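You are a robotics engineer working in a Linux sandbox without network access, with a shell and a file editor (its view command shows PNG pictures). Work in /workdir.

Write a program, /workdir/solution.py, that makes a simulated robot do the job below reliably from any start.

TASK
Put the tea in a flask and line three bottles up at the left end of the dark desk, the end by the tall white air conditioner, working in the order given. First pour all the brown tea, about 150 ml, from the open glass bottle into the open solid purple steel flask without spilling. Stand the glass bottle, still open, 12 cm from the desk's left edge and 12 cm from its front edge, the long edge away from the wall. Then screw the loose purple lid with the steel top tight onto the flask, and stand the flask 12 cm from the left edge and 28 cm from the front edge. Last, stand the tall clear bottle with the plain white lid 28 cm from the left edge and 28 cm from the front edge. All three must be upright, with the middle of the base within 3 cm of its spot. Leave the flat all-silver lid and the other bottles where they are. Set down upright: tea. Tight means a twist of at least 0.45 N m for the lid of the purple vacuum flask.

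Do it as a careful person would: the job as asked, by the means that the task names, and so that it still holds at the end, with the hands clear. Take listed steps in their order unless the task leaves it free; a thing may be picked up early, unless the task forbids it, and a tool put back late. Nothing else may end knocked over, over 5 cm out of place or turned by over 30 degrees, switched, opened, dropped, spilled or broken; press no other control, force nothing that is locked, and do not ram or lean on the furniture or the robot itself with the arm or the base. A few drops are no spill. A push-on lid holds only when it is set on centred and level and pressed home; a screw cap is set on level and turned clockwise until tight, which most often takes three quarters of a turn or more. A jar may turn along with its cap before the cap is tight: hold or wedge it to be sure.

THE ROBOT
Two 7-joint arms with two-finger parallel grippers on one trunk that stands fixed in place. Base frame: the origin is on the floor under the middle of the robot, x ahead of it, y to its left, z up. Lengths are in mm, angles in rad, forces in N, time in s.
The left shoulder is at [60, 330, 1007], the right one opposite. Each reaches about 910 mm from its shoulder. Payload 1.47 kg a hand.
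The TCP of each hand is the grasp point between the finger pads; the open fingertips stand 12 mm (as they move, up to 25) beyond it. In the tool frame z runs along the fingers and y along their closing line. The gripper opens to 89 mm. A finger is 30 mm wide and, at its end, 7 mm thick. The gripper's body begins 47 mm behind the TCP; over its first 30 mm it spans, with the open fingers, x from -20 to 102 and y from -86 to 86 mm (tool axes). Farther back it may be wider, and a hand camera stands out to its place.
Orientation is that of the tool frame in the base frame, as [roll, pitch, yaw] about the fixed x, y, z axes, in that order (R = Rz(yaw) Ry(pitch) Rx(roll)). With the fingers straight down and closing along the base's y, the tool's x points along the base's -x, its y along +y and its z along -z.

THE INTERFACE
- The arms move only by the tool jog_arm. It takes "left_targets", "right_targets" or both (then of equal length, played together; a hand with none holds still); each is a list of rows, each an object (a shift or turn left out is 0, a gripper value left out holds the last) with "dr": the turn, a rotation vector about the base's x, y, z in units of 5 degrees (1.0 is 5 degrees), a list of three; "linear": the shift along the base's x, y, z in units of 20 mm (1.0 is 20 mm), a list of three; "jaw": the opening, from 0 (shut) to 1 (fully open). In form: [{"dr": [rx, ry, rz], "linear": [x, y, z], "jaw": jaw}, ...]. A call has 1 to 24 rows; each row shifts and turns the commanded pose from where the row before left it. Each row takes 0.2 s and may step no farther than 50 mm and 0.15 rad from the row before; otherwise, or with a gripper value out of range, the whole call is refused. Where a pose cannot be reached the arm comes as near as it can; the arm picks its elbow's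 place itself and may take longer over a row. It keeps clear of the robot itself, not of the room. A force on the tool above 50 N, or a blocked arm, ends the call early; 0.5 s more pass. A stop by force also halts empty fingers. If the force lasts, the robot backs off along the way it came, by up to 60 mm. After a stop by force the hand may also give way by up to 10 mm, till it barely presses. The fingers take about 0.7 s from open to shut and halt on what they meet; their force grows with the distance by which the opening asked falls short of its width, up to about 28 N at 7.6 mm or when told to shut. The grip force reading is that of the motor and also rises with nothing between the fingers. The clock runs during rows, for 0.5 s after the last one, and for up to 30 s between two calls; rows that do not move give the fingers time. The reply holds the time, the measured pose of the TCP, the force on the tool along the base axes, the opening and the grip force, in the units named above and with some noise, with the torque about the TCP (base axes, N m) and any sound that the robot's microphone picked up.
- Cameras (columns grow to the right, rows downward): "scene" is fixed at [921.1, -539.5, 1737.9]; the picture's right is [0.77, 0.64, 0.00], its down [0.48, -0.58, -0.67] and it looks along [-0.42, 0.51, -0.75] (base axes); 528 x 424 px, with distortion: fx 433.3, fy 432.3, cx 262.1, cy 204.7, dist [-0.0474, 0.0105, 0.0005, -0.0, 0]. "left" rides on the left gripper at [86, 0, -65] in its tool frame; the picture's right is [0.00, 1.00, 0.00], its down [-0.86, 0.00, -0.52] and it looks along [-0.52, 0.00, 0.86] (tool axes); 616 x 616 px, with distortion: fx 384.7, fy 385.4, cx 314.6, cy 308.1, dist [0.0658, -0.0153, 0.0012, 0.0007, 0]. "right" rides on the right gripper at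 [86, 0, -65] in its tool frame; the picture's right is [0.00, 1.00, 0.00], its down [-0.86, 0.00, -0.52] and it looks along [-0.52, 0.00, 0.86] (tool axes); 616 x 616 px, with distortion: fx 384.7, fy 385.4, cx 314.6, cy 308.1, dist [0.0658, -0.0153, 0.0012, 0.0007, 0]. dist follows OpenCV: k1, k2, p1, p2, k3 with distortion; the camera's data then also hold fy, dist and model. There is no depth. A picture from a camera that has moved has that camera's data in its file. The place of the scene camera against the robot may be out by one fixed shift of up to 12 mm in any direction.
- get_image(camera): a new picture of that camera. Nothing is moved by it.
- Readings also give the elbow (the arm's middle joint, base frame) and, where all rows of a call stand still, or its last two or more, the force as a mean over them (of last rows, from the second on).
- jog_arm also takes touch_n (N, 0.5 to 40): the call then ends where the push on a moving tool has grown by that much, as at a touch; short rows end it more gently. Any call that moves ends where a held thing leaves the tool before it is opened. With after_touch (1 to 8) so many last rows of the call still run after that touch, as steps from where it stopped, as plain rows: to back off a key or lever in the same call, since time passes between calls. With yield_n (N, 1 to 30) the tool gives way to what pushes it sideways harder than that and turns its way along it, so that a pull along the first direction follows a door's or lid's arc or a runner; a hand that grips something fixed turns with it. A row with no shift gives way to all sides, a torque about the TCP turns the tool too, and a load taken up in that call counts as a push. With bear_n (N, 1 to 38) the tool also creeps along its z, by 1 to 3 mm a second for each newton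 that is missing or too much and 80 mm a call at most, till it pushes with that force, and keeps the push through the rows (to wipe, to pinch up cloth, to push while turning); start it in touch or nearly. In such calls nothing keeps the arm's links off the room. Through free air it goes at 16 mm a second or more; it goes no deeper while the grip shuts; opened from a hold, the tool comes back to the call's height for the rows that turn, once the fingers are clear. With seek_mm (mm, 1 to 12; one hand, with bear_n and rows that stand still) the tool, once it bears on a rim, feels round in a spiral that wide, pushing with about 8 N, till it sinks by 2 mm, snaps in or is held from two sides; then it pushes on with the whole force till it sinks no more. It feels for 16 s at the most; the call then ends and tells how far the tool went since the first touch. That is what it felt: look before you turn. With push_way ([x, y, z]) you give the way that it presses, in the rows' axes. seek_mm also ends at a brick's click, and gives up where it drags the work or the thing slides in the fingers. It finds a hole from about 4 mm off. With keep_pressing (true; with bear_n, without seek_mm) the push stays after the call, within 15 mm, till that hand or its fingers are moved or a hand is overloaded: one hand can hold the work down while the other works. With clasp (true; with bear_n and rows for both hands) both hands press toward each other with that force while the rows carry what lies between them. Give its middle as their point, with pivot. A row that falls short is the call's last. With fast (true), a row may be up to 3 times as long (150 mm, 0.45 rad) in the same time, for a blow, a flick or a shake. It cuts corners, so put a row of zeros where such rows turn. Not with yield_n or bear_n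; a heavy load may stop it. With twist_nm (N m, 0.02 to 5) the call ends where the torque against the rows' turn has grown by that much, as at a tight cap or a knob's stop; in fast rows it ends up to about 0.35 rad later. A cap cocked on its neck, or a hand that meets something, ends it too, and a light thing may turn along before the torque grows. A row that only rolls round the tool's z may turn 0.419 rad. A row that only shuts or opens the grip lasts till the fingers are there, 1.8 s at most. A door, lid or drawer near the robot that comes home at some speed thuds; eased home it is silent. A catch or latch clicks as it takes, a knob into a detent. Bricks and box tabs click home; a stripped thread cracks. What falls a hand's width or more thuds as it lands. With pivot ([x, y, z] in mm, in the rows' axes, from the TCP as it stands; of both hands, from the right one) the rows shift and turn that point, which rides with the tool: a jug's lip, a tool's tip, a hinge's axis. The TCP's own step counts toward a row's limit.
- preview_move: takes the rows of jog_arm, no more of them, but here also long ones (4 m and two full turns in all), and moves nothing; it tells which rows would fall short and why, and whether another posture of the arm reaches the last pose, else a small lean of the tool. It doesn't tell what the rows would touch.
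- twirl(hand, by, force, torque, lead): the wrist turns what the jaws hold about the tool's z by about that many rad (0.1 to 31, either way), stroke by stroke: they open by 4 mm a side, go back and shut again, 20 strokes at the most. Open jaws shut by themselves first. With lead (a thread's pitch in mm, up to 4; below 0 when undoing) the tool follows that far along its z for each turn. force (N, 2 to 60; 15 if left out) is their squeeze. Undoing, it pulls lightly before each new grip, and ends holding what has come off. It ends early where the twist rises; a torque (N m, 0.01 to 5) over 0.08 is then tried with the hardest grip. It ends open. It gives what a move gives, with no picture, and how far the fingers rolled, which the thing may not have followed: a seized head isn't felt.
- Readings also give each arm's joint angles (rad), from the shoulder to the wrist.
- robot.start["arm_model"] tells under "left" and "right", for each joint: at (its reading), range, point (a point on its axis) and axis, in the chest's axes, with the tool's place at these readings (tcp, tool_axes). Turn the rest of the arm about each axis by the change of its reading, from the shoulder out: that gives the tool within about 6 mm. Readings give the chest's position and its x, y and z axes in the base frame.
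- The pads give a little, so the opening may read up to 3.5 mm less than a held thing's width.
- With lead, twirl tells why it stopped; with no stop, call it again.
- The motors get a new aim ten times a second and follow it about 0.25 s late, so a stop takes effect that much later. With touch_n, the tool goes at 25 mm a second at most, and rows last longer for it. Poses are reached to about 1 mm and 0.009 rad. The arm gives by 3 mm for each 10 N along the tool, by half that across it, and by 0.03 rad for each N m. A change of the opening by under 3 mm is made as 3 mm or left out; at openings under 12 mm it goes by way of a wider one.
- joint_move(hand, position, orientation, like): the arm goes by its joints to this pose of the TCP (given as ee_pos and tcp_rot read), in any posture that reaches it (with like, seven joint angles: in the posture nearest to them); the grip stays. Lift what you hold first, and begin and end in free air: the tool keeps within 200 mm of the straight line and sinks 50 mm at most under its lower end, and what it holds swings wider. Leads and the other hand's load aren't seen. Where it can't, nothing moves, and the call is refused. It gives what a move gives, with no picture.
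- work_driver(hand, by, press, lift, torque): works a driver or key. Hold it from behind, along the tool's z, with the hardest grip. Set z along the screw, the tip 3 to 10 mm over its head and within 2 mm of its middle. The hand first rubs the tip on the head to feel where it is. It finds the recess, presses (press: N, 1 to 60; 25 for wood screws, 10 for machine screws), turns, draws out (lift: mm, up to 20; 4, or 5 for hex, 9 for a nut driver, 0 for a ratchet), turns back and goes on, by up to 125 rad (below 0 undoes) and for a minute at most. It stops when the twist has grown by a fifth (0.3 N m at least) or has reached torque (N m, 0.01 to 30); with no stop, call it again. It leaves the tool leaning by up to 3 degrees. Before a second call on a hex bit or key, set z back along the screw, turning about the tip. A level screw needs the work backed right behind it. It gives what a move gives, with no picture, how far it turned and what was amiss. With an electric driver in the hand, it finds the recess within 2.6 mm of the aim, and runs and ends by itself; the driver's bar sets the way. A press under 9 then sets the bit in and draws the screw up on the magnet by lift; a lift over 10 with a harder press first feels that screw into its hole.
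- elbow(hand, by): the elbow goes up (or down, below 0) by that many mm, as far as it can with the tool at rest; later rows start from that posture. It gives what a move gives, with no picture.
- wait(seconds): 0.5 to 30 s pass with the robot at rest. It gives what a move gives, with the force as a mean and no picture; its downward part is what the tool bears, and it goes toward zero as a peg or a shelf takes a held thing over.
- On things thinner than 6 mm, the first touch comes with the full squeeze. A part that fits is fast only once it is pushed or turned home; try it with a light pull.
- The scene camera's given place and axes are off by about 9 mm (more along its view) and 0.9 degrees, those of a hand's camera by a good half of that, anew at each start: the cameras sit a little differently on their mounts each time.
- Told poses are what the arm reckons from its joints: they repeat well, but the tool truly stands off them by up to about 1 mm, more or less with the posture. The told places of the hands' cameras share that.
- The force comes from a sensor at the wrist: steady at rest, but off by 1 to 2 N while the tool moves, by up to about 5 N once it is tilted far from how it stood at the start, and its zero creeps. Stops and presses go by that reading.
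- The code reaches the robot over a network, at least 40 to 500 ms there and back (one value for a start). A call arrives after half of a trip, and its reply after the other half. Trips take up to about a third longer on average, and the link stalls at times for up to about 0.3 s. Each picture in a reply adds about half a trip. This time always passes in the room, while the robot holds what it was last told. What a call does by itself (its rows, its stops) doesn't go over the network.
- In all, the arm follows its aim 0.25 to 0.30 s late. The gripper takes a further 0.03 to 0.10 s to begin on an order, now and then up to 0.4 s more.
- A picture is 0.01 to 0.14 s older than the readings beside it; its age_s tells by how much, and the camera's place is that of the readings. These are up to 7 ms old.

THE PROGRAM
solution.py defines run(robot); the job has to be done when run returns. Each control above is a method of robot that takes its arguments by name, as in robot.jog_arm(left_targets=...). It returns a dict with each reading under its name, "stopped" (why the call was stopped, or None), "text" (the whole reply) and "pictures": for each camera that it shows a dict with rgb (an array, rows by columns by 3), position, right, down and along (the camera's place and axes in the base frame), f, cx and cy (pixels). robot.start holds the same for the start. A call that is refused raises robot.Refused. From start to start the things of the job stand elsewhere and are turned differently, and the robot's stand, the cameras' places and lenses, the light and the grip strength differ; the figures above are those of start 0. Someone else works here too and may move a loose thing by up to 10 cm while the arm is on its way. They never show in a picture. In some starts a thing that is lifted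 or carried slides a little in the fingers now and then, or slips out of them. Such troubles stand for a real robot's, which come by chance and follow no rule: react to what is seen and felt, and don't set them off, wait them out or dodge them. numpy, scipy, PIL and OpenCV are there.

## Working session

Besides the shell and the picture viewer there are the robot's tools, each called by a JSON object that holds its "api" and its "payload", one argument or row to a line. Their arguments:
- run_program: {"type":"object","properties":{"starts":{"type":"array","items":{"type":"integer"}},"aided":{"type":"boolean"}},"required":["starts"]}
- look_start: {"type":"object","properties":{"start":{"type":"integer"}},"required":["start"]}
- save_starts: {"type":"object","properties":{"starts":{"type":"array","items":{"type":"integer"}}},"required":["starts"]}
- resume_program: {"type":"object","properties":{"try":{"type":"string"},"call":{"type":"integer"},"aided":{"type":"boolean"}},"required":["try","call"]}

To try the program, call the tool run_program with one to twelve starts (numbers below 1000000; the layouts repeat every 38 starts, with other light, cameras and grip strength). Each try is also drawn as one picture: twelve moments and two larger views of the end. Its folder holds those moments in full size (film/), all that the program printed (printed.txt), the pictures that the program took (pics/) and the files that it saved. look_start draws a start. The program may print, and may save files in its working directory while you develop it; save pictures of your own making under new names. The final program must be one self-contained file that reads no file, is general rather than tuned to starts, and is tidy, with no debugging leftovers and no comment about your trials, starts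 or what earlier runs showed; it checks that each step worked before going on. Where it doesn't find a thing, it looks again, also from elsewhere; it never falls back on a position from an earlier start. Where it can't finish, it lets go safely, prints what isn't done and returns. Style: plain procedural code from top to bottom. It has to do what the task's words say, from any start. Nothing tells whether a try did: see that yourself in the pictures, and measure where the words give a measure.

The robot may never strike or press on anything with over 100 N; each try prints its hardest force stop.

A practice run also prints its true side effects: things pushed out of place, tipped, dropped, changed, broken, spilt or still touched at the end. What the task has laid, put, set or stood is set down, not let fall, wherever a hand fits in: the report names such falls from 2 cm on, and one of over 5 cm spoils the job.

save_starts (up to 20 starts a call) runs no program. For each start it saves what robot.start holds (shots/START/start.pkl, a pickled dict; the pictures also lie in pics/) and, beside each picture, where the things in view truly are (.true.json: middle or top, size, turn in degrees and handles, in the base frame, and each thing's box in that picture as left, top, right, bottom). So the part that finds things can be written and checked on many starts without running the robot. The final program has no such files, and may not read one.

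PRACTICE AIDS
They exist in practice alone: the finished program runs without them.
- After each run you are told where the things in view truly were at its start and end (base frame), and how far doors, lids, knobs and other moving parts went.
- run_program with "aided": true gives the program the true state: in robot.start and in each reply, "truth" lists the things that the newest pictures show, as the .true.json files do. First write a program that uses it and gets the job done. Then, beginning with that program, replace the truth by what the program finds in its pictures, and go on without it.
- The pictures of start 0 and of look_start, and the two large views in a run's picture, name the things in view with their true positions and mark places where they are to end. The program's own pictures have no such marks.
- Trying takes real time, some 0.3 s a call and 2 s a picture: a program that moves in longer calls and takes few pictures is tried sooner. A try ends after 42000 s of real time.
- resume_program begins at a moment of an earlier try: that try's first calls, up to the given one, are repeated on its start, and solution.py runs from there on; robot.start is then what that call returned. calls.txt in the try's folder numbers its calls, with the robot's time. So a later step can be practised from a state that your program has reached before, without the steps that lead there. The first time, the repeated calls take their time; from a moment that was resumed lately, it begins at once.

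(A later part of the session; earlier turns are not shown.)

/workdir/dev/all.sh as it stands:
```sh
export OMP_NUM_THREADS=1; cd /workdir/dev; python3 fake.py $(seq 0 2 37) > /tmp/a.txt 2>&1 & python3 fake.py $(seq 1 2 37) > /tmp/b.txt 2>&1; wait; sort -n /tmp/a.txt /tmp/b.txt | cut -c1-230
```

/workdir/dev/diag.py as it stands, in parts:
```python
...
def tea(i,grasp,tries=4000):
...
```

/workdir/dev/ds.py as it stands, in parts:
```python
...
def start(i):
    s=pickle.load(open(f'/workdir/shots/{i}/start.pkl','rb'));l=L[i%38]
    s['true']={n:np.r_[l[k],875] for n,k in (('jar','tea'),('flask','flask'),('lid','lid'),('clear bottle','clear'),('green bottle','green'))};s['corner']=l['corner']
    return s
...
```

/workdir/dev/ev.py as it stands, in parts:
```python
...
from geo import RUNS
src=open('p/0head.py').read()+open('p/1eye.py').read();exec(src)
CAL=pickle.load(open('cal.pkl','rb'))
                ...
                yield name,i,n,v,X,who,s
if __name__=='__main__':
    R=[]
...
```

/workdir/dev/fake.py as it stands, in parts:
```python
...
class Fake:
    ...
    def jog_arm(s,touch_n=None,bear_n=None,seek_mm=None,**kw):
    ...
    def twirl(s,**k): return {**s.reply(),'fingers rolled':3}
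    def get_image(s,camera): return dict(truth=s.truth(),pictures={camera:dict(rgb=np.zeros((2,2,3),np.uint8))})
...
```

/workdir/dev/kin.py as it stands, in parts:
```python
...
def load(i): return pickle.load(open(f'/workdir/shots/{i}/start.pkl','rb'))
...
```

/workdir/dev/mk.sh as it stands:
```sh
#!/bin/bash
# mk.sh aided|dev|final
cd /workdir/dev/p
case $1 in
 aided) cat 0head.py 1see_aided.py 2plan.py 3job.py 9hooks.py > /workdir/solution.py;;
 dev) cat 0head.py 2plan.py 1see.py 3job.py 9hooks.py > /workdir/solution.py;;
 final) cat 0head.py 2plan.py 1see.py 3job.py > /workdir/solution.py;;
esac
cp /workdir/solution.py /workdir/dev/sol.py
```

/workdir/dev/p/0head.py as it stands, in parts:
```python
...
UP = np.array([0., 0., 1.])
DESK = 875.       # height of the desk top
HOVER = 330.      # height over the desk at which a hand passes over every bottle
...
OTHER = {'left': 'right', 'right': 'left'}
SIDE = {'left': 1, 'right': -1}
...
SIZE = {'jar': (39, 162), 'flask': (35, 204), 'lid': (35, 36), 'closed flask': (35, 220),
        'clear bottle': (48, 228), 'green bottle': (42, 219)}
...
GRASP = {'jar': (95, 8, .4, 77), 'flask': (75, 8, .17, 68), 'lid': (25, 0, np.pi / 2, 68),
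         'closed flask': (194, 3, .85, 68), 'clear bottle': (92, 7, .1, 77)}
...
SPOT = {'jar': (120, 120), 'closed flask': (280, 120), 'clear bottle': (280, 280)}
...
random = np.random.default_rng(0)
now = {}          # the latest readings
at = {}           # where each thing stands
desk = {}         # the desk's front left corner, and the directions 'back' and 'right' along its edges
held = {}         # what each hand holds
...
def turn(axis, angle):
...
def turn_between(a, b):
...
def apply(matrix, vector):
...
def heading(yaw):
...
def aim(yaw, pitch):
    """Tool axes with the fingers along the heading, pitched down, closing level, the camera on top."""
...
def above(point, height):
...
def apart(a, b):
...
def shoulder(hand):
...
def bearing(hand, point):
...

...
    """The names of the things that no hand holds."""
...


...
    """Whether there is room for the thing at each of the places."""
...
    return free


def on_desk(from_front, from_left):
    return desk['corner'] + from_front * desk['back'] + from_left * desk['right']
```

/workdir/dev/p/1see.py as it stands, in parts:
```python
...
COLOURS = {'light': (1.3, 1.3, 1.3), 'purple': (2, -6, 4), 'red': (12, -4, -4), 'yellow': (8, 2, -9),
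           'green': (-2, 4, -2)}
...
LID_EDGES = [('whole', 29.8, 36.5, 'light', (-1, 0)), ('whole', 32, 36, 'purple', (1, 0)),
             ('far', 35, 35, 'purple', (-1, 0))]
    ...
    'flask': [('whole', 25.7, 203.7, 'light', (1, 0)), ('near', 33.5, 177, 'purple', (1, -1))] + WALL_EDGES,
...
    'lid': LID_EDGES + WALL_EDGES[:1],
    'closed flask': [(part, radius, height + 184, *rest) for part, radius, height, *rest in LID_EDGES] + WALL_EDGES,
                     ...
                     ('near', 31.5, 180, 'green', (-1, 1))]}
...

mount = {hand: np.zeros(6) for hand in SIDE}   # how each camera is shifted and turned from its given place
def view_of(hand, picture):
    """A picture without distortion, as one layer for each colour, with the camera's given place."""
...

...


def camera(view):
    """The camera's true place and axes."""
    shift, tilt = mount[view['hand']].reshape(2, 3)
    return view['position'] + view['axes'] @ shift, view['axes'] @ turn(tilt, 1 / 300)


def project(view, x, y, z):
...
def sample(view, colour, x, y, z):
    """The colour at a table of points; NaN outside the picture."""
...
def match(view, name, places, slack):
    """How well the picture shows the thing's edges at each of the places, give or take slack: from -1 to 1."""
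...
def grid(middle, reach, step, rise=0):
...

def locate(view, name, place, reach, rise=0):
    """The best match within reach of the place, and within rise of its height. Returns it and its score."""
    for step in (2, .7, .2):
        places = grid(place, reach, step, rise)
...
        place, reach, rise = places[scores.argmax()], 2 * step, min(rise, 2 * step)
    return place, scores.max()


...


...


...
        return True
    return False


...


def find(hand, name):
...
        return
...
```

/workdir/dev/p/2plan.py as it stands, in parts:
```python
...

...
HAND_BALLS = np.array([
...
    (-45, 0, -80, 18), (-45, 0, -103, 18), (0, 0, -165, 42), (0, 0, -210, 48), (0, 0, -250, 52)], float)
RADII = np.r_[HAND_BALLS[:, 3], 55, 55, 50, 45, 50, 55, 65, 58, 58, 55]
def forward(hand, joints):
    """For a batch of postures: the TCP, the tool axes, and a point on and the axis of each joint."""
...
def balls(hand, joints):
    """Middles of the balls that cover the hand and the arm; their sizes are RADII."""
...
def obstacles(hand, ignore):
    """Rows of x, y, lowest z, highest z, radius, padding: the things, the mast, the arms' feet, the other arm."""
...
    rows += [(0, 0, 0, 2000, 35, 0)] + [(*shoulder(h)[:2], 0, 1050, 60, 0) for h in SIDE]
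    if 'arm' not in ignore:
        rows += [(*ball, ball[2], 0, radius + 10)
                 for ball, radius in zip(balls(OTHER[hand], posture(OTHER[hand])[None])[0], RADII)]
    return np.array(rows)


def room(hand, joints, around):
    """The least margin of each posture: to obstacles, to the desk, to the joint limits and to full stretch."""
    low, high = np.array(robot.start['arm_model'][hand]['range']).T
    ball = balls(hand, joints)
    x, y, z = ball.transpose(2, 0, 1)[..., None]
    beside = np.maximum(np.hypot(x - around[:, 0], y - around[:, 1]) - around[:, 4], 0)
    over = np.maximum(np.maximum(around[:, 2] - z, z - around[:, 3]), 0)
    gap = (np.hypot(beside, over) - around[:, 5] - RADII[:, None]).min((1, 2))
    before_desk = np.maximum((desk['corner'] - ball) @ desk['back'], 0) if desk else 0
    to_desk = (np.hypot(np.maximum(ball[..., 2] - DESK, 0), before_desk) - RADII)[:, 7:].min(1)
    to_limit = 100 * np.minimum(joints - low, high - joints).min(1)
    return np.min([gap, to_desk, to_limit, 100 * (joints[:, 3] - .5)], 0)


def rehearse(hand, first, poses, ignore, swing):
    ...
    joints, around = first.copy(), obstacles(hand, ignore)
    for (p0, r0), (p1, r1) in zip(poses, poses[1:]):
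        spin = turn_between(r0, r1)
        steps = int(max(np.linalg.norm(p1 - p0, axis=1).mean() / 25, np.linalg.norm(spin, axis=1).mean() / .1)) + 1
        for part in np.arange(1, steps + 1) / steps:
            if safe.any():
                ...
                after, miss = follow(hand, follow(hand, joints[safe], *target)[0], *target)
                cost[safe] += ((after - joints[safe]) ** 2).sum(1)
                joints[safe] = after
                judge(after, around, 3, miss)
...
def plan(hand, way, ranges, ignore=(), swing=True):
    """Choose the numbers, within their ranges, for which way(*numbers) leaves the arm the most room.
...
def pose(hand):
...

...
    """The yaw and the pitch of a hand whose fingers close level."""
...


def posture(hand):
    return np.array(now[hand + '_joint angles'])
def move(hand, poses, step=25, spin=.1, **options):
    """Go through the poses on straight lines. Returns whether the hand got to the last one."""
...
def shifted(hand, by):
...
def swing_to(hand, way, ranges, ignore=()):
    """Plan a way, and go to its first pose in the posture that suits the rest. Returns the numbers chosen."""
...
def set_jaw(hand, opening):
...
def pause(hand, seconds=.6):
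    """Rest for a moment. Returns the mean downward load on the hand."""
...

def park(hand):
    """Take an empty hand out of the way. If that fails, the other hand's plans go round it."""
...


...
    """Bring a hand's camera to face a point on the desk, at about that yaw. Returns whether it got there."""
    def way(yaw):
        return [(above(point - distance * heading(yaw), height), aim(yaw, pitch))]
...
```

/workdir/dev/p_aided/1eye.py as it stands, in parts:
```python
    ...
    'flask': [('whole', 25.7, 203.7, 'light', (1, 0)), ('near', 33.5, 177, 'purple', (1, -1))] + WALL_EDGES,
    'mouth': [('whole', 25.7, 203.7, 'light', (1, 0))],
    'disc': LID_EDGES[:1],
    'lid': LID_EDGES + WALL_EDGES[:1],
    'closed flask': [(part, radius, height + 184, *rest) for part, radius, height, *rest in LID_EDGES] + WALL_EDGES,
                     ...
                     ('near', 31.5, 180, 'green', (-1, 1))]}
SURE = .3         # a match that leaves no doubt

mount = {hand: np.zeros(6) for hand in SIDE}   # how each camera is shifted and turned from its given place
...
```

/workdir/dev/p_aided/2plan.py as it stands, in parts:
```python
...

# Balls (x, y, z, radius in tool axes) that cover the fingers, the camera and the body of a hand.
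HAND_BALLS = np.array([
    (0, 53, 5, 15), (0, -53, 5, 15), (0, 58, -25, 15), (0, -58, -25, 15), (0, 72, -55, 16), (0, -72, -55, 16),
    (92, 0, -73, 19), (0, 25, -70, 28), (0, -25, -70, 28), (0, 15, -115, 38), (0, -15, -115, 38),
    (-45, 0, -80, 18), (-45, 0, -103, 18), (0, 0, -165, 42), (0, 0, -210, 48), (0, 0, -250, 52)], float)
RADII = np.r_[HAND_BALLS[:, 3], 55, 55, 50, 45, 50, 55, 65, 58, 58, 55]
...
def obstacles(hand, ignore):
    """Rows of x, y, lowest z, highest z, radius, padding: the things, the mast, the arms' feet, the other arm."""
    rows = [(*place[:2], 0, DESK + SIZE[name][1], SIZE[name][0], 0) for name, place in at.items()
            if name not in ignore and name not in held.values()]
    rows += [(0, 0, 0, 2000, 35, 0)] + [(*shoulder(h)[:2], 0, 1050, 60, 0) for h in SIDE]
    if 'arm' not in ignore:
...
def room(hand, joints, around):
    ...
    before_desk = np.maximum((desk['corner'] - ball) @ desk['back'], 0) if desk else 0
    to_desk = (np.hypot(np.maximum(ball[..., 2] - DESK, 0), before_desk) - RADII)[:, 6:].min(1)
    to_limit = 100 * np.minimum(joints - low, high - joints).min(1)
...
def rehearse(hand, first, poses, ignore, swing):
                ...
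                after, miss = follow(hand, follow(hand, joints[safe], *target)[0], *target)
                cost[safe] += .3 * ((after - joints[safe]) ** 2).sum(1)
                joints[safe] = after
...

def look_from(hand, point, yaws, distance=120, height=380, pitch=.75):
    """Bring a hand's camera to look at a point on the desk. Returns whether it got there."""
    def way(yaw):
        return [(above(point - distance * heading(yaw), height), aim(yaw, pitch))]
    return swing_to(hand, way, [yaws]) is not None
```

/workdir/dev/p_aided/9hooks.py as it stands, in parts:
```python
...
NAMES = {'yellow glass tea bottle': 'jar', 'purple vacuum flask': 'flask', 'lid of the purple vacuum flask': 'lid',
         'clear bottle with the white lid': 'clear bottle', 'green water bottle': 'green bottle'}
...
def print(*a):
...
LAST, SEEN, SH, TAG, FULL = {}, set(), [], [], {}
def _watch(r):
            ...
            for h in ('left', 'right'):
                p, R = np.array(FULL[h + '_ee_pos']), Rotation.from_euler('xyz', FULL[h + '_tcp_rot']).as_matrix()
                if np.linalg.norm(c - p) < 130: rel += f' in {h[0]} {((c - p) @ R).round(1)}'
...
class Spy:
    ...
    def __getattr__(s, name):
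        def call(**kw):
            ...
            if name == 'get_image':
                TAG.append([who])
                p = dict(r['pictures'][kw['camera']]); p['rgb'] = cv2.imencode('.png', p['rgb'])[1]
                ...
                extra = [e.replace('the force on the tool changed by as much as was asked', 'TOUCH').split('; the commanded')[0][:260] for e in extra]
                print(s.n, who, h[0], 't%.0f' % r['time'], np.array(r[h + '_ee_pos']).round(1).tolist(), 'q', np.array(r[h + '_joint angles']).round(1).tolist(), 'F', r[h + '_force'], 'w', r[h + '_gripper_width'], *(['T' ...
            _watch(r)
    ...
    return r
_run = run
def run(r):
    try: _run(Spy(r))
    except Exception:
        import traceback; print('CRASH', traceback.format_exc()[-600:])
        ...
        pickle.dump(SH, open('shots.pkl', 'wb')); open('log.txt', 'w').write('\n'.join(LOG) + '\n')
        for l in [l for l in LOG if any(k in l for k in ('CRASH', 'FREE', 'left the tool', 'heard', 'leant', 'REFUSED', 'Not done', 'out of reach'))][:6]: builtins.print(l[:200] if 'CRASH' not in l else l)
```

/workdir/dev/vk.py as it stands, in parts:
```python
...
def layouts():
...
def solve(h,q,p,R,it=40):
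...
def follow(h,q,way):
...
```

```bash
cd /workdir/dev; python3 - <<'E'
# ---- head
s=open('p/0head.py').read()
s=s.replace("""def on_desk(from_front""","""def standing(*but):
    \"\"\"The names of the things that no hand holds.\"\"\"
    return [name for name in at if name not in but and name not in held.values()]


def is_free(places, name):
    \"\"\"Whether there is room for the thing at each of the places.\"\"\"
    free = np.ones(len(places), bool)
    for other in standing(name):
        free &= np.linalg.norm(places - at[other], axis=1) > 64
    return free


def on_desk(from_front""")
open('p/0head.py','w').write(s)

# ---- plan
s=open('p/2plan.py').read()
s=s.replace("""# Balls (x, y, z, radius in tool axes) that cover the fingers, the camera and the body of a hand.
HAND_BALLS = np.array([
    (0, 53, 5, 15), (0, -53, 5, 15), (0, 58, -25, 15), (0, -58, -25, 15), (0, 72, -55, 16), (0, -72, -55, 16),
    (92, 0, -73, 19), (0, 25, -70, 28), (0, -25, -70, 28), (0, 15, -115, 38), (0, -15, -115, 38),
    (-45, 0, -80, 18), (-45, 0, -103, 18), (0, 0, -165, 42), (0, 0, -210, 48), (0, 0, -250, 52)], float)""",
"""# Balls (x, y, z, radius in tool axes) that cover the load, the fingers, the camera and the body of a hand.
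HAND_BALLS = np.array([
    (0, 0, 7, 38), (0, 53, 5, 15), (0, -53, 5, 15), (0, 58, -25, 15), (0, -58, -25, 15), (0, 72, -55, 16),
    (0, -72, -55, 16), (92, 0, -73, 19), (0, 25, -70, 28), (0, -25, -70, 28), (0, 15, -115, 38), (0, -15, -115, 38),
    (-45, 0, -80, 18), (-45, 0, -103, 18), (0, 0, -165, 42), (0, 0, -210, 48), (0, 0, -250, 52)], float)""")
s=s.replace("""    rows = [(*place[:2], 0, DESK + SIZE[name][1], SIZE[name][0], 0) for name, place in at.items()
            if name not in ignore and name not in held.values()]
""","""    rows = [(*at[name][:2], 0, DESK + SIZE[name][1], SIZE[name][0], 0) for name in standing(*ignore)]
    if not desk:
        rows.append((2380, 0, 0, DESK + 250, 2000, 0))   # till it is surveyed, bottles may stand anywhere on the desk
""")
s=s.replace("- RADII)[:, 6:].min(1)","- RADII)[:, 7:].min(1)")
s=s.replace("cost[safe] += .3 * ((after","cost[safe] += ((after")
s=s.replace("""def posture(hand):""","""def facing(hand):
    \"\"\"The yaw and the pitch of a hand whose fingers close level.\"\"\"
    rot = pose(hand)[1]
    return np.arctan2(rot[0, 1], -rot[1, 1]), np.arctan2(-rot[2, 2], rot[2, 0])


def posture(hand):""")
s=s.replace("""def look_from(hand, point, yaws, distance=120, height=380, pitch=.75):
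    \"\"\"Bring a hand's camera to look at a point on the desk. Returns whether it got there.\"\"\"
    def way(yaw):
        return [(above(point - distance * heading(yaw), height), aim(yaw, pitch))]
    return swing_to(hand, way, [yaws]) is not None
""","""def face(hand, point, about, distance=120, height=380, pitch=.75):
    \"\"\"Bring a hand's camera to face a point on the desk, at about that yaw. Returns whether it got there.\"\"\"
    def way(yaw):
        return [(above(point - distance * heading(yaw), height), aim(yaw, pitch))]
    return any(swing_to(hand, way, [(about - by, about + by)]) is not None for by in (.15, .5))
""")
open('p/2plan.py','w').write(s)

# ---- eye
s=open('p/1eye.py').read()
s=s.replace("""    'mouth': [('whole', 25.7, 203.7, 'light', (1, 0))],
    'disc': LID_EDGES[:1],
""","""    'steel top': LID_EDGES[:1],
""")
s=s.replace("SURE = .3         # a match that leaves no doubt\n","""FAINT, SURE = .24, .36   # scores that show a thing where it is expected, and anywhere
""")
s=s[:s.index("def locate(")]+'''def locate(view, name, place, reach, rise=0):
    """The best match within reach of the place, and within rise of its height. Returns it and its score."""
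    for step in (2, .7, .2):
        places = grid(place, reach, step, rise)
        scores = match(view, name, places, .7 * step) * is_free(places, name)
        place, reach, rise = places[scores.argmax()], 2 * step, min(rise, 2 * step)
    return place, scores.max()


def top_pixel(view, name, place):
    return np.array(project(view, *(place + SIZE[name][1] * UP)))


def in_sight(view, name):
    return np.all(np.abs(top_pixel(view, name, at[name]) - view['lens'][:2, 2]) < .9 * view['lens'][:2, 2])


def track(view, name, reach):
    """Note the thing's place if the view shows it within reach of where it was. Returns whether it does."""
    place, score = locate(view, name, at[name], reach)
    if score > (FAINT if apart(place, at[name]) < 10 else SURE):
        at[name] = place
        return True
    return False


def look(hand, name, reach=10):
    """Track the thing in a new picture, and any other that has left its place."""
    view = take_view(hand)
    for other in standing(name):
        if in_sight(view, other) and locate(view, other, at[other], 8)[1] < FAINT / 2:
            track(view, other, 110)
    return track(view, name, reach)


def find(hand, name):
    """Look for a thing round its last place, then farther off and from other sides."""
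    if look(hand, name, 110):
        return
    for aside, distance in ((0, 120), (.8, 200), (-.8, 200), (0, 20)):
        if face(hand, at[name], bearing(hand, at[name]) + aside, distance) and look(hand, name, 320):
            return
    raise RuntimeError(f'the {name} is not to be seen standing on the desk')


# ---------------------------------------------------------------- the survey

AHEAD = np.array([600., -150., DESK])   # the middle of the part of the desk that is searched
# Where each hand looks, from AHEAD, and at what yaw.
ROUND = {'left': [((-40, 20, 0), -.1), ((-40, -50, 0), -1.2), ((-120, 400, 0), 0.)],
         'right': [((-40, 20, 0), 1.2), ((-40, 20, 0), -.2), ((0, -190, 0), 0.), ((0, -160, 0), .9)]}


def vote(views, name):
    """The place on which most of the views agree, even if the cameras are a little off."""
    step = 2.5 if name == 'jar' else 4
    places = grid(AHEAD, 400, step)
    across, near = round(len(places) ** .5), np.ones((round(18 / step),) * 2)
    votes = sum(cv2.dilate(np.maximum(match(view, name, places, .6 * step), 0).reshape(across, -1) ** 2, near)
                for view in views)
    return places[(cv2.blur(votes, (3, 3)).ravel() * is_free(places, name)).argmax()]


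def calibrate(views):
    """Correct the cameras' mounts and the things' places till all views agree. Returns the things seen twice."""
    def misfit(numbers):
        mount['left'], mount['right'] = numbers[:12].reshape(2, 6)
        at.update(zip(at, np.c_[numbers[12:].reshape(-1, 2), np.full(len(at), DESK)]))
        errors = [top_pixel(view, name, at[name]) - pixel for view, name, pixel in sightings]
        return np.concatenate(errors + [numbers[:12] / np.tile([5, 5, 8, 3, 3, 3], 2), (numbers - guess) / 100])

    for reach in (22, 6, 4):
        found = [(view, name, *locate(view, name, at[name], reach))
                 for view in views for name in at if in_sight(view, name)]
        sightings = [(view, name, top_pixel(view, name, place)) for view, name, place, score in found if score > .3]
        guess = np.concatenate([mount['left'], mount['right']] + [place[:2] for place in at.values()])
        misfit(least_squares(misfit, guess, loss='soft_l1').x)
    return [name for name in at if sum(name == seen for _, seen, _ in sightings) > 1]


def desk_edge(views, yaw, along):
    """The straight edge at desk height that faces about that way: its score, its normal and its offset."""
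    offsets, edges = np.arange(30., 750, 1.5), []
    for normal in heading(yaw + np.linspace(-.1, .1, 41)):
        points = AHEAD + offsets[:, None, None] * normal + along[:, None] * np.cross(UP, normal)
        score = 0
        for view in views:
            layers = np.array([sample(view, colour, *points.transpose(2, 0, 1)) for colour in COLOURS])
            step = np.nansum((layers[:, 4:] - layers[:, :-4]) ** 2, 0)
            score += (step / (2 + step)).mean(1)
        edges.append((score.max(), normal, AHEAD @ normal + offsets[score.argmax() + 2]))
    return max(edges, key=lambda edge: edge[0])


def find_desk(views):
    """Find the desk's front edge and left edge. Returns whether both are clear and square to each other."""
    front_score, front, front_offset = desk_edge(views, np.pi, np.linspace(-400, 400, 80))
    left_score, left, left_offset = desk_edge(views, np.pi / 2, np.linspace(-400, 200, 60))
    if min(front_score, left_score) > 1.2 and abs(front @ left) < .04:
        desk.update(corner=np.linalg.solve([front, left, UP], [front_offset, left_offset, DESK]),
                    back=-front, right=-left)
    return bool(desk)


def survey():
    """Look round with both hands' cameras, and find the things and the desk's corner."""
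    views = [view_of(hand, robot.start['pictures'][hand]) for hand in SIDE]
    names = ['flask', 'lid', 'clear bottle', 'jar', 'green bottle']
    for aside in (0, .4, -.4):
        for hand in SIDE:
            park(OTHER[hand])
            for offset, yaw in ROUND[hand]:
                if face(hand, AHEAD + offset, yaw + aside):
                    views.append(take_view(hand))
        at.clear()
        for name in names:
            at[name] = vote(views, name)
        seen = calibrate(views)
        if 'green bottle' not in seen:   # it only has to be kept clear of
            del at['green bottle']
        if set(at) == set(seen) and find_desk(views):
            return
    raise RuntimeError("the things and the desk's edges could not all be found")


'''
s=s.replace('''def camera(view):''','''def take_view(hand):
    return view_of(hand, robot.get_image(camera=hand)['pictures'][hand])


def camera(view):''')
open('p/1see.py','w').write(s)
E
cat > p/3job.py <<'E'
# ---------------------------------------------------------------- picking and placing

def way_down(position, yaw, pitch):
    """From over the bottles down to a grasp, the last stretch along the fingers."""
    rot = aim(yaw, pitch)
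    ready = position - 70 * rot[..., 2]
    return [(above(position - 70 * heading(yaw), HOVER), aim(yaw, .8)), (ready + 45 * UP, rot), (ready, rot),
            (position, rot)]


def way_in(name, place, yaw):
    height, short, pitch, _ = GRASP[name]
    return way_down(place + height * UP - short * heading(yaw), yaw, pitch)


def way_to(name, place, yaw, lift):
    """Carry a thing to the place, set it down, and leave it."""
    poses = way_in(name, place, yaw)[::-1]
    return [(poses[0][0] + lift * UP, poses[0][1])] + poses


def lift_for(name, start, place):
    """Things are carried close over the desk, unless something stands near the straight way."""
    line = np.linspace(start, place, 40)
    blocked = any(np.linalg.norm(line - at[other], axis=1).min()
                  < min(SIZE[name][0] + SIZE[other][0] + 30, apart(start, at[other]) - 5) for other in standing(name))
    return OVER if blocked else 25


def holds(hand):
    return hand in held and abs(now[hand + '_gripper_width'] - GRASP[held[hand]][3]) < 5


def let_go(hand):
    """Open the fingers, draw them back and rise over the bottles."""
    set_jaw(hand, 1)
    held.pop(hand, None)
    hover, higher, ready, _ = way_down(pose(hand)[0], *facing(hand))
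    if not move(hand, [ready], touch_n=15) and now['stopped']:
        move(hand, [ready], touch_n=15)
    if ready[0][2] < DESK + 265:
        move(hand, [higher, hover])


def approach(hand, name, yaw):
    """Bring the open fingers round a thing, looking on the way. Turns back if anything has left its place."""
    planned, passed = dict(at), [pose(hand)]
    for stage, part in ((1, .3), (1, .5), (1, 1), (2, 1), (3, 1)):
        if not look(hand, name) or any(apart(at[other], planned[other]) > 12 for other in at):
            break
        (p0, r0), (p1, r1) = pose(hand), way_in(name, at[name], yaw)[stage]
        if not move(hand, [(p0 + part * (p1 - p0), turn(turn_between(r0, r1), part) @ r0)], touch_n=10):
            break
        passed.append(pose(hand))
    else:
        return True
    move(hand, passed[::-1], step=15)
    return False


def pick(hand, name, onward, ranges):
    """Take a thing and lift it a little, in a posture that suits the way onward(*numbers) too.

    Returns whether the hand holds it.
    """
    def way(yaw, *numbers):
        poses = way_in(name, at[name], yaw)
        return poses + [(poses[-1][0] + 15 * UP, poses[-1][1])] + onward(*numbers)

    for _ in range(5):
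        straight = bearing(hand, at[name])
        choice = swing_to(hand, way, [(straight - 1.1, straight + 1.1)] + ranges, ignore=(name,))
        if choice is None:
            return False
        if approach(hand, name, choice[0]):
            empty = pause(hand)
            set_jaw(hand, 0)
            held[hand] = name
            if holds(hand) and move(hand, shifted(hand, 15 * UP), step=5):
                weight = pause(hand) - empty
                if holds(hand) and (weight > 1.2 or name == 'lid'):   # the lid is too light to weigh
                    return True
            let_go(hand)
        find(hand, name)
    return False


def lower(hand, by):
    """Lower what the hand holds till it touches. Returns whether it did."""
    return not move(hand, shifted(hand, -by * UP), step=2, touch_n=4) and holds(hand)


def carry(hand, place):
    """Carry what the hand holds to the place and lower it. Returns whether it stands there, still held."""
    name = held[hand]
    height, short, pitch, _ = GRASP[name]

    def below():
        return above(pose(hand)[0] + short * heading(facing(hand)[0]), 0)

    def way(yaw, swivel):
        risen = above(pose(hand)[0], max(height + lift, pose(hand)[0][2] - DESK))
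        return [(risen, aim(facing(hand)[0] + swivel, pitch))] + way_to(name, place, yaw, lift)

    lift, straight = lift_for(name, below(), place), bearing(hand, place)
    planned = plan(hand, way, [(straight - 1.2, straight + 1.2), (-.4, .4)], swing=False)
    if planned is None:
        return False
    risen, over, (position, rot) = way(*planned[0])[:3]
    guard = {} if lift == OVER else {'touch_n': 3.5}   # a load that slides down to the desk must not be dragged
    arrived = move(hand, [risen, over, (position + 25 * UP, rot)], step=15, **guard)
    if is_free(below()[None], name):
        at[name] = below()
    return arrived and holds(hand) and lower(hand, 35)


def put_down(hand):
    """Stand what the hand holds at its last place, or else right below, and let go."""
    if holds(hand) and not carry(hand, at[held[hand]]) and holds(hand):
        lower(hand, pose(hand)[0][2] - DESK - GRASP[held[hand]][0] + 10)
    let_go(hand)


def bring(hand, name, place):
    """Take a thing to a place. Returns whether it stands there, still held; if not, the hand is empty."""
    straight = bearing(hand, place)
    if hand in held or pick(hand, name, lambda yaw: way_to(name, place, yaw, lift_for(name, at[name], place)),
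                            [(straight - 1.2, straight + 1.2)]):
        if carry(hand, place):
            return True
        put_down(hand)
        find(hand, name)
    return False


def stand(hand, name, place):
    """Stand a thing on a place, see that it stands there, and draw back. The other hand is the last resort."""
    for hand in [hand] * 4 + [OTHER[hand]] * 2:
        park(OTHER[hand])
        if bring(hand, name, place):
            let_go(hand)
            find(hand, name)
        if apart(at[name], place) < 15:
            return
    raise RuntimeError(f'the {name} could not be stood in its place')


# ---------------------------------------------------------------- the tea

POURING_YAWS = [(-.4, 1.1), (.2, 1.6)]


def pour_pose(yaw, tilt, slid=0.):
    """The pose that holds the jar's lip over the flask's mouth, or beside it while the tilt is small."""
    height, short, pitch, _ = GRASP['jar']
    left, tip = heading(yaw + np.pi / 2), turn(-heading(yaw), tilt + 0 * yaw)
    lip = (SIZE['jar'][1] - height - slid) * UP + 30 * left + short * heading(yaw)
    early = max(0, 1.25 - tilt)
    mouth = above(at['flask'], SIZE['flask'][1] + 14 + 10 * early) - (8 + 70 * early) * left
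    return mouth - apply(tip, lip), tip @ aim(yaw, pitch)


def way_of_pouring(yaw, spot_yaw):
    """Tip the jar over the flask and back, then take it to its spot."""
    poses = [pour_pose(yaw, tilt) for tilt in (0, .6, 1.25, 1.7, 2.15, 1.7, 1.25, .6, 0)]
    risen = above(poses[-1][0], GRASP['jar'][0] + OVER), poses[-1][1]
    return poses + [risen] + way_to('jar', on_desk(*SPOT['jar']), spot_yaw, OVER)


def inspect_jar():
    """Look into the upright jar. Returns how far it has slid down in the fingers, and whether it holds tea."""
    height, short, _, _ = GRASP['jar']
    view = take_view('right')
    unslid = pose('right')[0] - height * UP + short * heading(facing('right')[0])
    place, score = locate(view, 'jar', unslid - 8 * UP, 4, rise=8)
    bottom = grid(place + 10 * UP, 22, 4).T[..., None]
    brown = sample(view, 'red', *bottom) - sample(view, 'light', *bottom) > 3.5
    return (unslid - place)[2] * (score > FAINT / 1.5), brown.mean() > .1


def watch_flask():
    """Have the left camera look at the flask from the side away from the jar."""
    for _ in range(3):
        expected = at['flask']
        if face('left', expected, -1.25, distance=240, height=HOVER, pitch=.35):
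            watching = pose('left')[0]
            find('left', 'flask')
            if apart(at['flask'], expected) < 30 and apart(pose('left')[0], watching) < 5:
                return
    raise RuntimeError('the flask could not be kept in view')


def pour():
    """Tip the held jar over the flask, by stages, while the flask is seen in place. Returns whether it ran dry."""
    watch_flask()
    planned = plan('right', way_of_pouring, POURING_YAWS, ignore=('arm',), swing=False)
    if planned is None or not holds('right'):
        return False
    yaw, tilt = planned[0][0], 0
    if not move('right', [pour_pose(yaw, 0)], step=15):
        return False
    slid, _ = inspect_jar()
    for end, by in ((1.2, .1), (1.44, .02), (1.68, .02), (1.92, .02), (2.16, .02)):
        if not holds('right') or not look('left', 'flask'):
            break
        tipped = move('right', [pour_pose(yaw, t, slid) for t in np.arange(tilt + by, end + by / 2, by)], 15, .11)
        tilt = np.arccos(np.clip((pose('right')[1] @ aim(yaw, GRASP['jar'][2]).T)[2, 2], -1, 1))
        if not tipped:
            break
        pause('right', 1.5 if tilt > 2 else .7)
    upright = move('right', [pour_pose(yaw, t, slid) for t in np.linspace(tilt, 0, 22)[1:]], 15, .11)
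    return upright and holds('right') and tilt > 2 and not inspect_jar()[1]


def pour_tea():
    """Empty the jar into the flask. It stays in the right hand."""
    for _ in range(4):
        if not pick('right', 'jar', way_of_pouring, POURING_YAWS):
            break
        if pour():
            return
        put_down('right')
        park('left')
        find('right', 'jar')
    raise RuntimeError('the jar could not be emptied')


# ---------------------------------------------------------------- the lid

def work_place():
    """The place near the desk's front edge, nearest to the flask, over which the left hand can stand upright."""
    line = [on_desk(130, from_left) for from_left in range(240, 800, 5)]
    return min((place for place in line if apart(place, shoulder('left')) < 555),
               key=lambda place: apart(place, at['flask']))


def fetch_lid(place):
    """Take the lid in the left hand and wait with it beside the work place. Returns whether it is there."""
    def way(yaw):
        clear = above(at['lid'] - 60 * heading(bearing('left', at['lid'])), 120)
        waiting = above(place + 100 * desk['back'] - 200 * desk['right'], 260)
        return [(position, aim(yaw, np.pi / 2)) for position in (
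            clear, above(place, 260), waiting, above(place - 60 * heading(yaw), 264), above(place, 255))]

    straight = bearing('left', place)
    park('right')
    if not pick('left', 'lid', way, [(straight - 1.2, straight + 1.2)]):
        stand('right', 'lid', on_desk(100, 290))   # hand it over by way of the desk
        return False
    planned = plan('left', way, [(straight - 1.5, straight + 1.5)], swing=False)
    if planned and move('left', way(*planned[0])[:3], step=15) and holds('left'):
        return True
    put_down('left')
    find('left', 'lid')
    return False


def seat_lid():
    """Set the held lid on the held flask. Returns whether it went down over the neck."""
    rot = aim(facing('left')[0], np.pi / 2)
    if not move('left', [(above(at['flask'] - 60 * rot[:, 0], 264), rot)], step=15):
        return False
    view = take_view('left')
    lid, score = locate(view, 'steel top', pose('left')[0] - 30 * UP, 6, rise=10)
    if score < FAINT or not track(view, 'flask', 10):
        return False
    grip = pose('left')[0] - lid

    def seated():
        return holds('left') and (pose('left')[0] - grip)[2] < DESK + SIZE['flask'][1] - 6

    if move('left', [(above(at['flask'], 225) + grip, rot)], step=15) and lower('left', 44) and not seated():
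        now.update(robot.jog_arm(left_targets=[{}] * 3, bear_n=8, seek_mm=4))
    if not seated():
        return False
    set_jaw('left', .95)
    return move('left', [(pose('left')[0] - grip + GRASP['lid'][0] * UP, rot)], step=5, touch_n=10)


def screw_lid():
    """Turn the seated lid clockwise. Returns whether it ran down its thread and then took the full twist."""
    rolled = 0
    for _ in range(5):
        now.update(robot.twirl(hand='left', by=6., force=25, torque=.6, lead=4))
        rolled += now['fingers rolled']
        if 'rose to the torque' in now['text']:
            if rolled > 3:
                return True
            now.update(robot.twirl(hand='left', by=-rolled - 1, force=25, lead=-4))   # it sits askew
            return False
    raise RuntimeError('the lid does not get tight')


def close_flask():
    """The right hand holds the flask on the desk while the left one screws the lid on."""
    place = work_place()
    for _ in range(8):
        if 'left' in held and not holds('left'):
            let_go('left')
            park('left')
            put_down('right')
            find('right', 'lid')
        if 'left' not in held and not fetch_lid(place):
            continue
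        if 'right' not in held and not bring('right', 'flask', place):
            continue
        if seat_lid() and screw_lid():
            break
        set_jaw('left', 0)
        if not move('left', [(above(pose('left')[0], 264), pose('left')[1])], step=5, touch_n=8) and holds('left'):
            raise RuntimeError('the lid is stuck askew')
    else:
        raise RuntimeError('the lid could not be put on')
    at['closed flask'] = at.pop('flask')
    del at['lid']
    held['right'] = 'closed flask'
    let_go('left')
    closed = look('left', 'closed flask')
    park('left')
    let_go('right')
    if not closed:
        find('right', 'closed flask')


# ---------------------------------------------------------------- the job

def check_spots():
    """See that all three still stand on their spots, and put back any that does not."""
    for name, hand in (('jar', 'left'), ('closed flask', 'left'), ('clear bottle', 'right')):
        park('right')
        if name == 'jar' or apart(pose('left')[0], on_desk(200, 200)) > 200:
            face('left', on_desk(200, 200), 0.)
        find('left', name)
        if apart(at[name], on_desk(*SPOT[name])) > 18:
            stand(hand, name, on_desk(*SPOT[name]))


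def run(given_robot):
    global robot
    robot = given_robot
    now.update(robot.start)
    to_do = ['pour the tea', 'stand the glass bottle', 'close the flask', 'stand the flask', 'stand the clear bottle',
             'check the three spots']
    try:
        survey()
        park('left')
        pour_tea()
        to_do.pop(0)
        stand('right', 'jar', on_desk(*SPOT['jar']))
        to_do.pop(0)
        close_flask()
        to_do.pop(0)
        stand('left', 'closed flask', on_desk(*SPOT['closed flask']))
        to_do.pop(0)
        stand('right', 'clear bottle', on_desk(*SPOT['clear bottle']))
        to_do.pop(0)
        check_spots()
    except (RuntimeError, robot.Refused) as trouble:
        print(f'Not done: {", ".join(to_do)}. Reason: {trouble}.')
        for hand in sorted(held):
            put_down(hand)
    for hand in SIDE:
        park(hand)
E
python3 - <<'E'
s=open('/workdir/dev/p/0head.py').read()
s=s.replace("OTHER = {","OVER = 240.       # height at which a carried thing passes over every bottle\nOTHER = {")
open('/workdir/dev/p/0head.py','w').write(s)
s=open('/workdir/dev/p/2plan.py').read()
s=s.replace("""def park(hand):
    def way(yaw, pitch):
        return [(above(shoulder(hand) + [280, 200 * SIDE[hand], 0], 430), aim(yaw, pitch))]
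    if swing_to(hand, way, [(-.4, .4), (1.1, 1.6)]) is None:
        raise RuntimeError(f'the {hand} arm could not get out of the way')
""","""def park(hand):
    \"\"\"Take an empty hand out of the way. If that fails, the other hand's plans go round it.\"\"\"
    aside = above(shoulder(hand) + [280, 200 * SIDE[hand], 0], 430)
    if hand not in held and apart(pose(hand)[0], aside) > 10:
        swing_to(hand, lambda yaw, pitch: [(aside, aim(yaw, pitch))], [(-.4, .4), (1.1, 1.6)])
""")
open('/workdir/dev/p/2plan.py','w').write(s)
E
```

```text
(no output)
```

```bash
cd /workdir/dev; python3 - <<'E'
s=open('p/3job.py').read()
s=s.replace("""            park('left')
            put_down('right')
            find('right', 'lid')
""","""            park('left')
            if 'right' in held:
                let_go('right')
            find('right', 'lid')
""")
s=s.replace("""    return move('left', [(pose('left')[0] - grip + GRASP['lid'][0] * UP, rot)], step=5, touch_n=10)""",
"""    return move('left', shifted('left', (GRASP['lid'][0] - grip[2]) * UP), step=5, touch_n=10)""")
old=s[s.index("    for name, hand in (('jar', 'left')"):s.index("def run(")]
s=s.replace(old,"""    for name in SPOT:
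        park('right')
        face('left', at[name], bearing('left', at[name]))
        find('left', name)
        if apart(at[name], on_desk(*SPOT[name])) > 18:
            stand('left', name, on_desk(*SPOT[name]))


""")
open('p/3job.py','w').write(s)
s=open('p/9hooks.py').read()
s=s.replace("TAG.append([who])","TAG.append([who+'>'+'>'.join(sys._getframe(i).f_code.co_name for i in (5,4))])")
s=s.replace("_run = run\n","""_track = track
def track(view, name, reach):
    old = at[name]; p, sc = locate(view, name, old, reach); ok = _track(view, name, reach)
    n = 'flask' if name == 'closed flask' else name
    if TAG: TAG[-1].append(name)
    print('   track', view['hand'][0], name, reach, '%.2f' % sc, 'shift %.1f' % apart(p, old), 'err', (p - LAST[n])[:2].round(1) if n in LAST else p.round(1), '' if ok else 'UNSEEN')
    return ok
_inspect = inspect_jar
def inspect_jar():
    r = _inspect(); print('   jar slid, tea', r); return r
_survey = survey
def survey():
    _survey(); print('   survey', desk, mount, {n: ((p - LAST[n])[:2] if n in LAST else p).round(1) for n, p in at.items()})
    if SURVEY_ONLY: raise SystemExit
SURVEY_ONLY = False
_run = run
""").replace("except Exception:","except SystemExit: pass\n    except Exception:").replace("'out of reach')","'out of reach', 'UNSEEN')")
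s=s.replace("shift_dummy","")
open('p/9hooks.py','w').write(s)
E
cat > fake.py <<'E'
"""Kinematic stand-in for the robot, to try the planner and the retries on all layouts. usage: fake.py MODE N..."""
import sys,pickle,numpy as np,io,contextlib,importlib,time
from scipy.spatial.transform import Rotation
import vk,sol
L=vk.layouts()
INV={v:k for k,v in sol.NAMES.items()}
class Fake:
    class Refused(Exception): pass
    def __init__(s,i,mode):
        s.rng=np.random.default_rng(i);i%=38
        s.start=dict(pickle.load(open(f'/workdir/shots/{i}/start.pkl','rb')));l=s.l=L[i]
        s.things={n:np.r_[l[k],875.] for n,k in (('jar','tea'),('flask','flask'),('lid','lid'),('clear bottle','clear'),('green bottle','green'))}
        s.q={h:np.array(s.start[h+'_joint angles']) for h in ('left','right')};s.w={'left':89,'right':89};s.t=0;s.grab={};s.worst=[];s.rolled=0;s.ev=[]
        s.mover=s.rng.choice(['jar','flask','lid','clear bottle']) if 'm' in mode else None
        s.slip=s.rng.choice(['jar','flask','lid','clear bottle']) if 's' in mode else None;s.gone=0
        s.start['truth']=s.truth()
    def truth(s): return [dict(name=INV[n],centre=p.round(1).tolist(),tilt=0,yaw=0) for n,p in s.things.items()]
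    def fk(s,h):
        t,T,_,_=sol.forward(h,s.q[h][None]);return t[0],T[0]
    def reply(s,stopped=None):
        s.t+=1.3;r=dict(time=s.t,stopped=stopped,text='')
        for h in s.q:
            t,T=s.fk(h)
            if h in s.grab: s.things[s.grab[h][0]]=t+T@s.grab[h][1]
            r.update({h+'_ee_pos':t.tolist(),h+'_tcp_rot':Rotation.from_matrix(T).as_euler('xyz').tolist(),h+'_joint angles':s.q[h].tolist(),h+'_gripper_width':s.w[h],h+'_force':[0,0,-4*(h in s.grab)],h+'_torque':[0,0,0]})
        r['truth']=s.truth();return r
    def note(s,h):
        p=s.fk(h)[0]
        if s.mover and np.linalg.norm(p-s.things[s.mover]-[0,0,sol.SIZE[s.mover][1]/2])<200:
            for _ in range(200):
                q=s.things[s.mover]+s.rng.uniform(60,100)*sol.heading(np.array(s.rng.uniform(0,6.3)))
                if q[0]>s.l['corner'][0]+45 and all(sol.apart(q,o)>100 for n,o in s.things.items() if n!=s.mover) and np.linalg.norm(sol.balls(h,s.q[h][None])[0]-q-[0,0,sol.SIZE[s.mover][1]],axis=1).min()>100: s.ev.append(('moved',s.mover,(q-s.things[s.mover])[:2].round().tolist()));s.things[s.mover]=q;break
            s.mover=None
        keep=dict(sol.at)
        for n in sol.at: sol.at[n]=s.things['flask' if n=='closed flask' else n]
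        ig=[n for n in sol.at if sol.apart(keep[n],p)<100 and p[2]<875+330 and not (n=='flask' and sol.held.get(h)=='jar')]
        if len(sol.held)==2 or 'closed flask' in sol.held.values(): ig.append('arm')
        m=sol.room(h,s.q[h][None],sol.obstacles(h,ig))[0];q=s.q[h];why=''
        if m<20:
            lim=100*np.minimum(q-vk.LO,vk.HI-q)
            why='stretch' if abs(100*(q[3]-.5)-m)<1e-6 else 'J%d'%(lim.argmin()+1) if abs(lim.min()-m)<1e-6 else 'desk' if abs(sol.room(h,q[None],np.array([[0,0,0,0,0,0.]]))[0]-m)<1e-6 else min([(sol.room(h,q[None],o[None])[0],str(o[:2].round())) for o in sol.obstacles(h,ig)])[1]
        sol.at.update(keep)
        s.worst.append((m.round(),h,sol.held.get(h,'')+':'+sys._getframe(5).f_code.co_name+':'+why))
    def jog_arm(s,touch_n=None,bear_n=None,seek_mm=None,**kw):
        (k,rows),=kw.items();h=k.split('_')[0];p,R=s.fk(h);assert 0<len(rows)<=24
        for row in rows:
            p=p+20*np.array(row.get('linear',[0,0,0]));R=Rotation.from_rotvec(np.radians(5)*np.array(row.get('dr',[0,0,0]))).as_matrix()@R
            for _ in range(3): s.q[h]=sol.follow(h,s.q[h][None],p,R)[0][0]
            s.note(h)
            if 'jaw' in row:
                if row['jaw']==0:
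                    n=min((n for n in s.things if not(n=='lid' and s.things[n][2]>1000)),key=lambda n:np.linalg.norm((s.things[n]-p)[:2]));s.grab[h]=(n,(s.things[n]-p)@R);s.w[h]=77 if n in('jar','clear bottle') else 68;s.gone=0
                else: s.grab.pop(h,None);s.w[h]=89
            if h in s.grab:
                n,off=s.grab[h];b=p+R@off;s.gone+=20*np.linalg.norm(row.get('linear',0))
                if n==s.slip and s.gone>60: s.slip=None;s.ev.append(('slip',n));s.things[n]=sol.above(b,0);s.grab.pop(h);s.w[h]=0;return s.reply('left the tool')
                if touch_n==4 and b[2]<875+(192 if n=='lid' and sol.apart(b,s.things['flask'])<20 else 0): return s.reply('touch')
        return s.reply()
    def joint_move(s,hand,position,orientation,like):
        s.q[hand]=np.array(like);s.note(hand);return s.reply()
    def wait(s,seconds): return s.reply()
    def twirl(s,**k): s.rolled+=6;return {**s.reply(),'fingers rolled':6,'text':'rose to the torque'*(s.rolled>12)}
def patch(f):
    sol.take_view=sol.view_of=lambda h,*a:{'hand':h};sol.in_sight=lambda v,n:sol.apart(sol.at[n],sol.pose(v['hand'])[0]+100*sol.heading(sol.facing(v['hand'])[0]))<250
    def locate(v,n,place,reach,rise=0):
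        t=f.things[{'closed flask':'flask','steel top':'lid'}.get(n,n)]
        return (t if rise else sol.above(t,0),.6) if abs(t-place)[:2].max()<reach+5 else (place,0)
    sol.locate=locate;sol.vote=lambda v,n:f.things[n];sol.calibrate=lambda v:list(sol.at);sol._inspect=lambda:(0,False)
    sol.find_desk=lambda v:sol.desk.update(corner=np.r_[f.l['corner'],875.],back=np.array([1.,0,0]),right=np.array([0,-1.,0])) or True
if __name__=='__main__':
  for i in map(int,sys.argv[2:]):
    importlib.reload(sol);f=Fake(i,sys.argv[1]);patch(f);t=time.time();res='ok'
    try: sol._run(sol.Spy(f))
    except Exception as e:
        import traceback;res=traceback.format_exc()[-300:]
    out='\n'.join(sol.LOG);open(f'/tmp/fake{i}.txt','w').write(out)
    for l in sol.LOG:
        if 'Not done' in l: res=l[l.index('Reason'):]
    w={}
    for m,h,who in f.worst: w[h[0]+':'+who]=min(w.get(h[0]+':'+who,99),m)
    print(i,res,'%.0fs'%(time.time()-t),'fails',out.count(' None '),f.ev,{k:int(v) for k,v in w.items() if v<6},flush=True)
E
echo 'export OMP_NUM_THREADS=1; cd /workdir/dev; python3 fake.py $1 $(seq $2 2 $3) > /tmp/a.txt 2>&1 & python3 fake.py $1 $(seq $(($2+1)) 2 $3) > /tmp/b.txt 2>&1; wait; sort -n /tmp/a.txt /tmp/b.txt | cut -c1-260' > all.sh; ./mk.sh dev; time bash all.sh n 0 7
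```

```text
0 ok 23s fails 0 [] {}
1 ok 22s fails 0 [] {}
2 ok 23s fails 0 [] {}
3 ok 22s fails 0 [] {}
4 ok 20s fails 0 [] {}
5 ok 22s fails 0 [] {}
6 ok 26s fails 0 [] {}
7 ok 22s fails 0 [] {}
real	1m32.723s
user	2m58.018s
sys	0m1.353s
```

```bash
cd /workdir/dev; ./mk.sh dev; sed -i 's/^SURVEY_ONLY = False/SURVEY_ONLY = True/' ../solution.py
```

```text
(no output)
```

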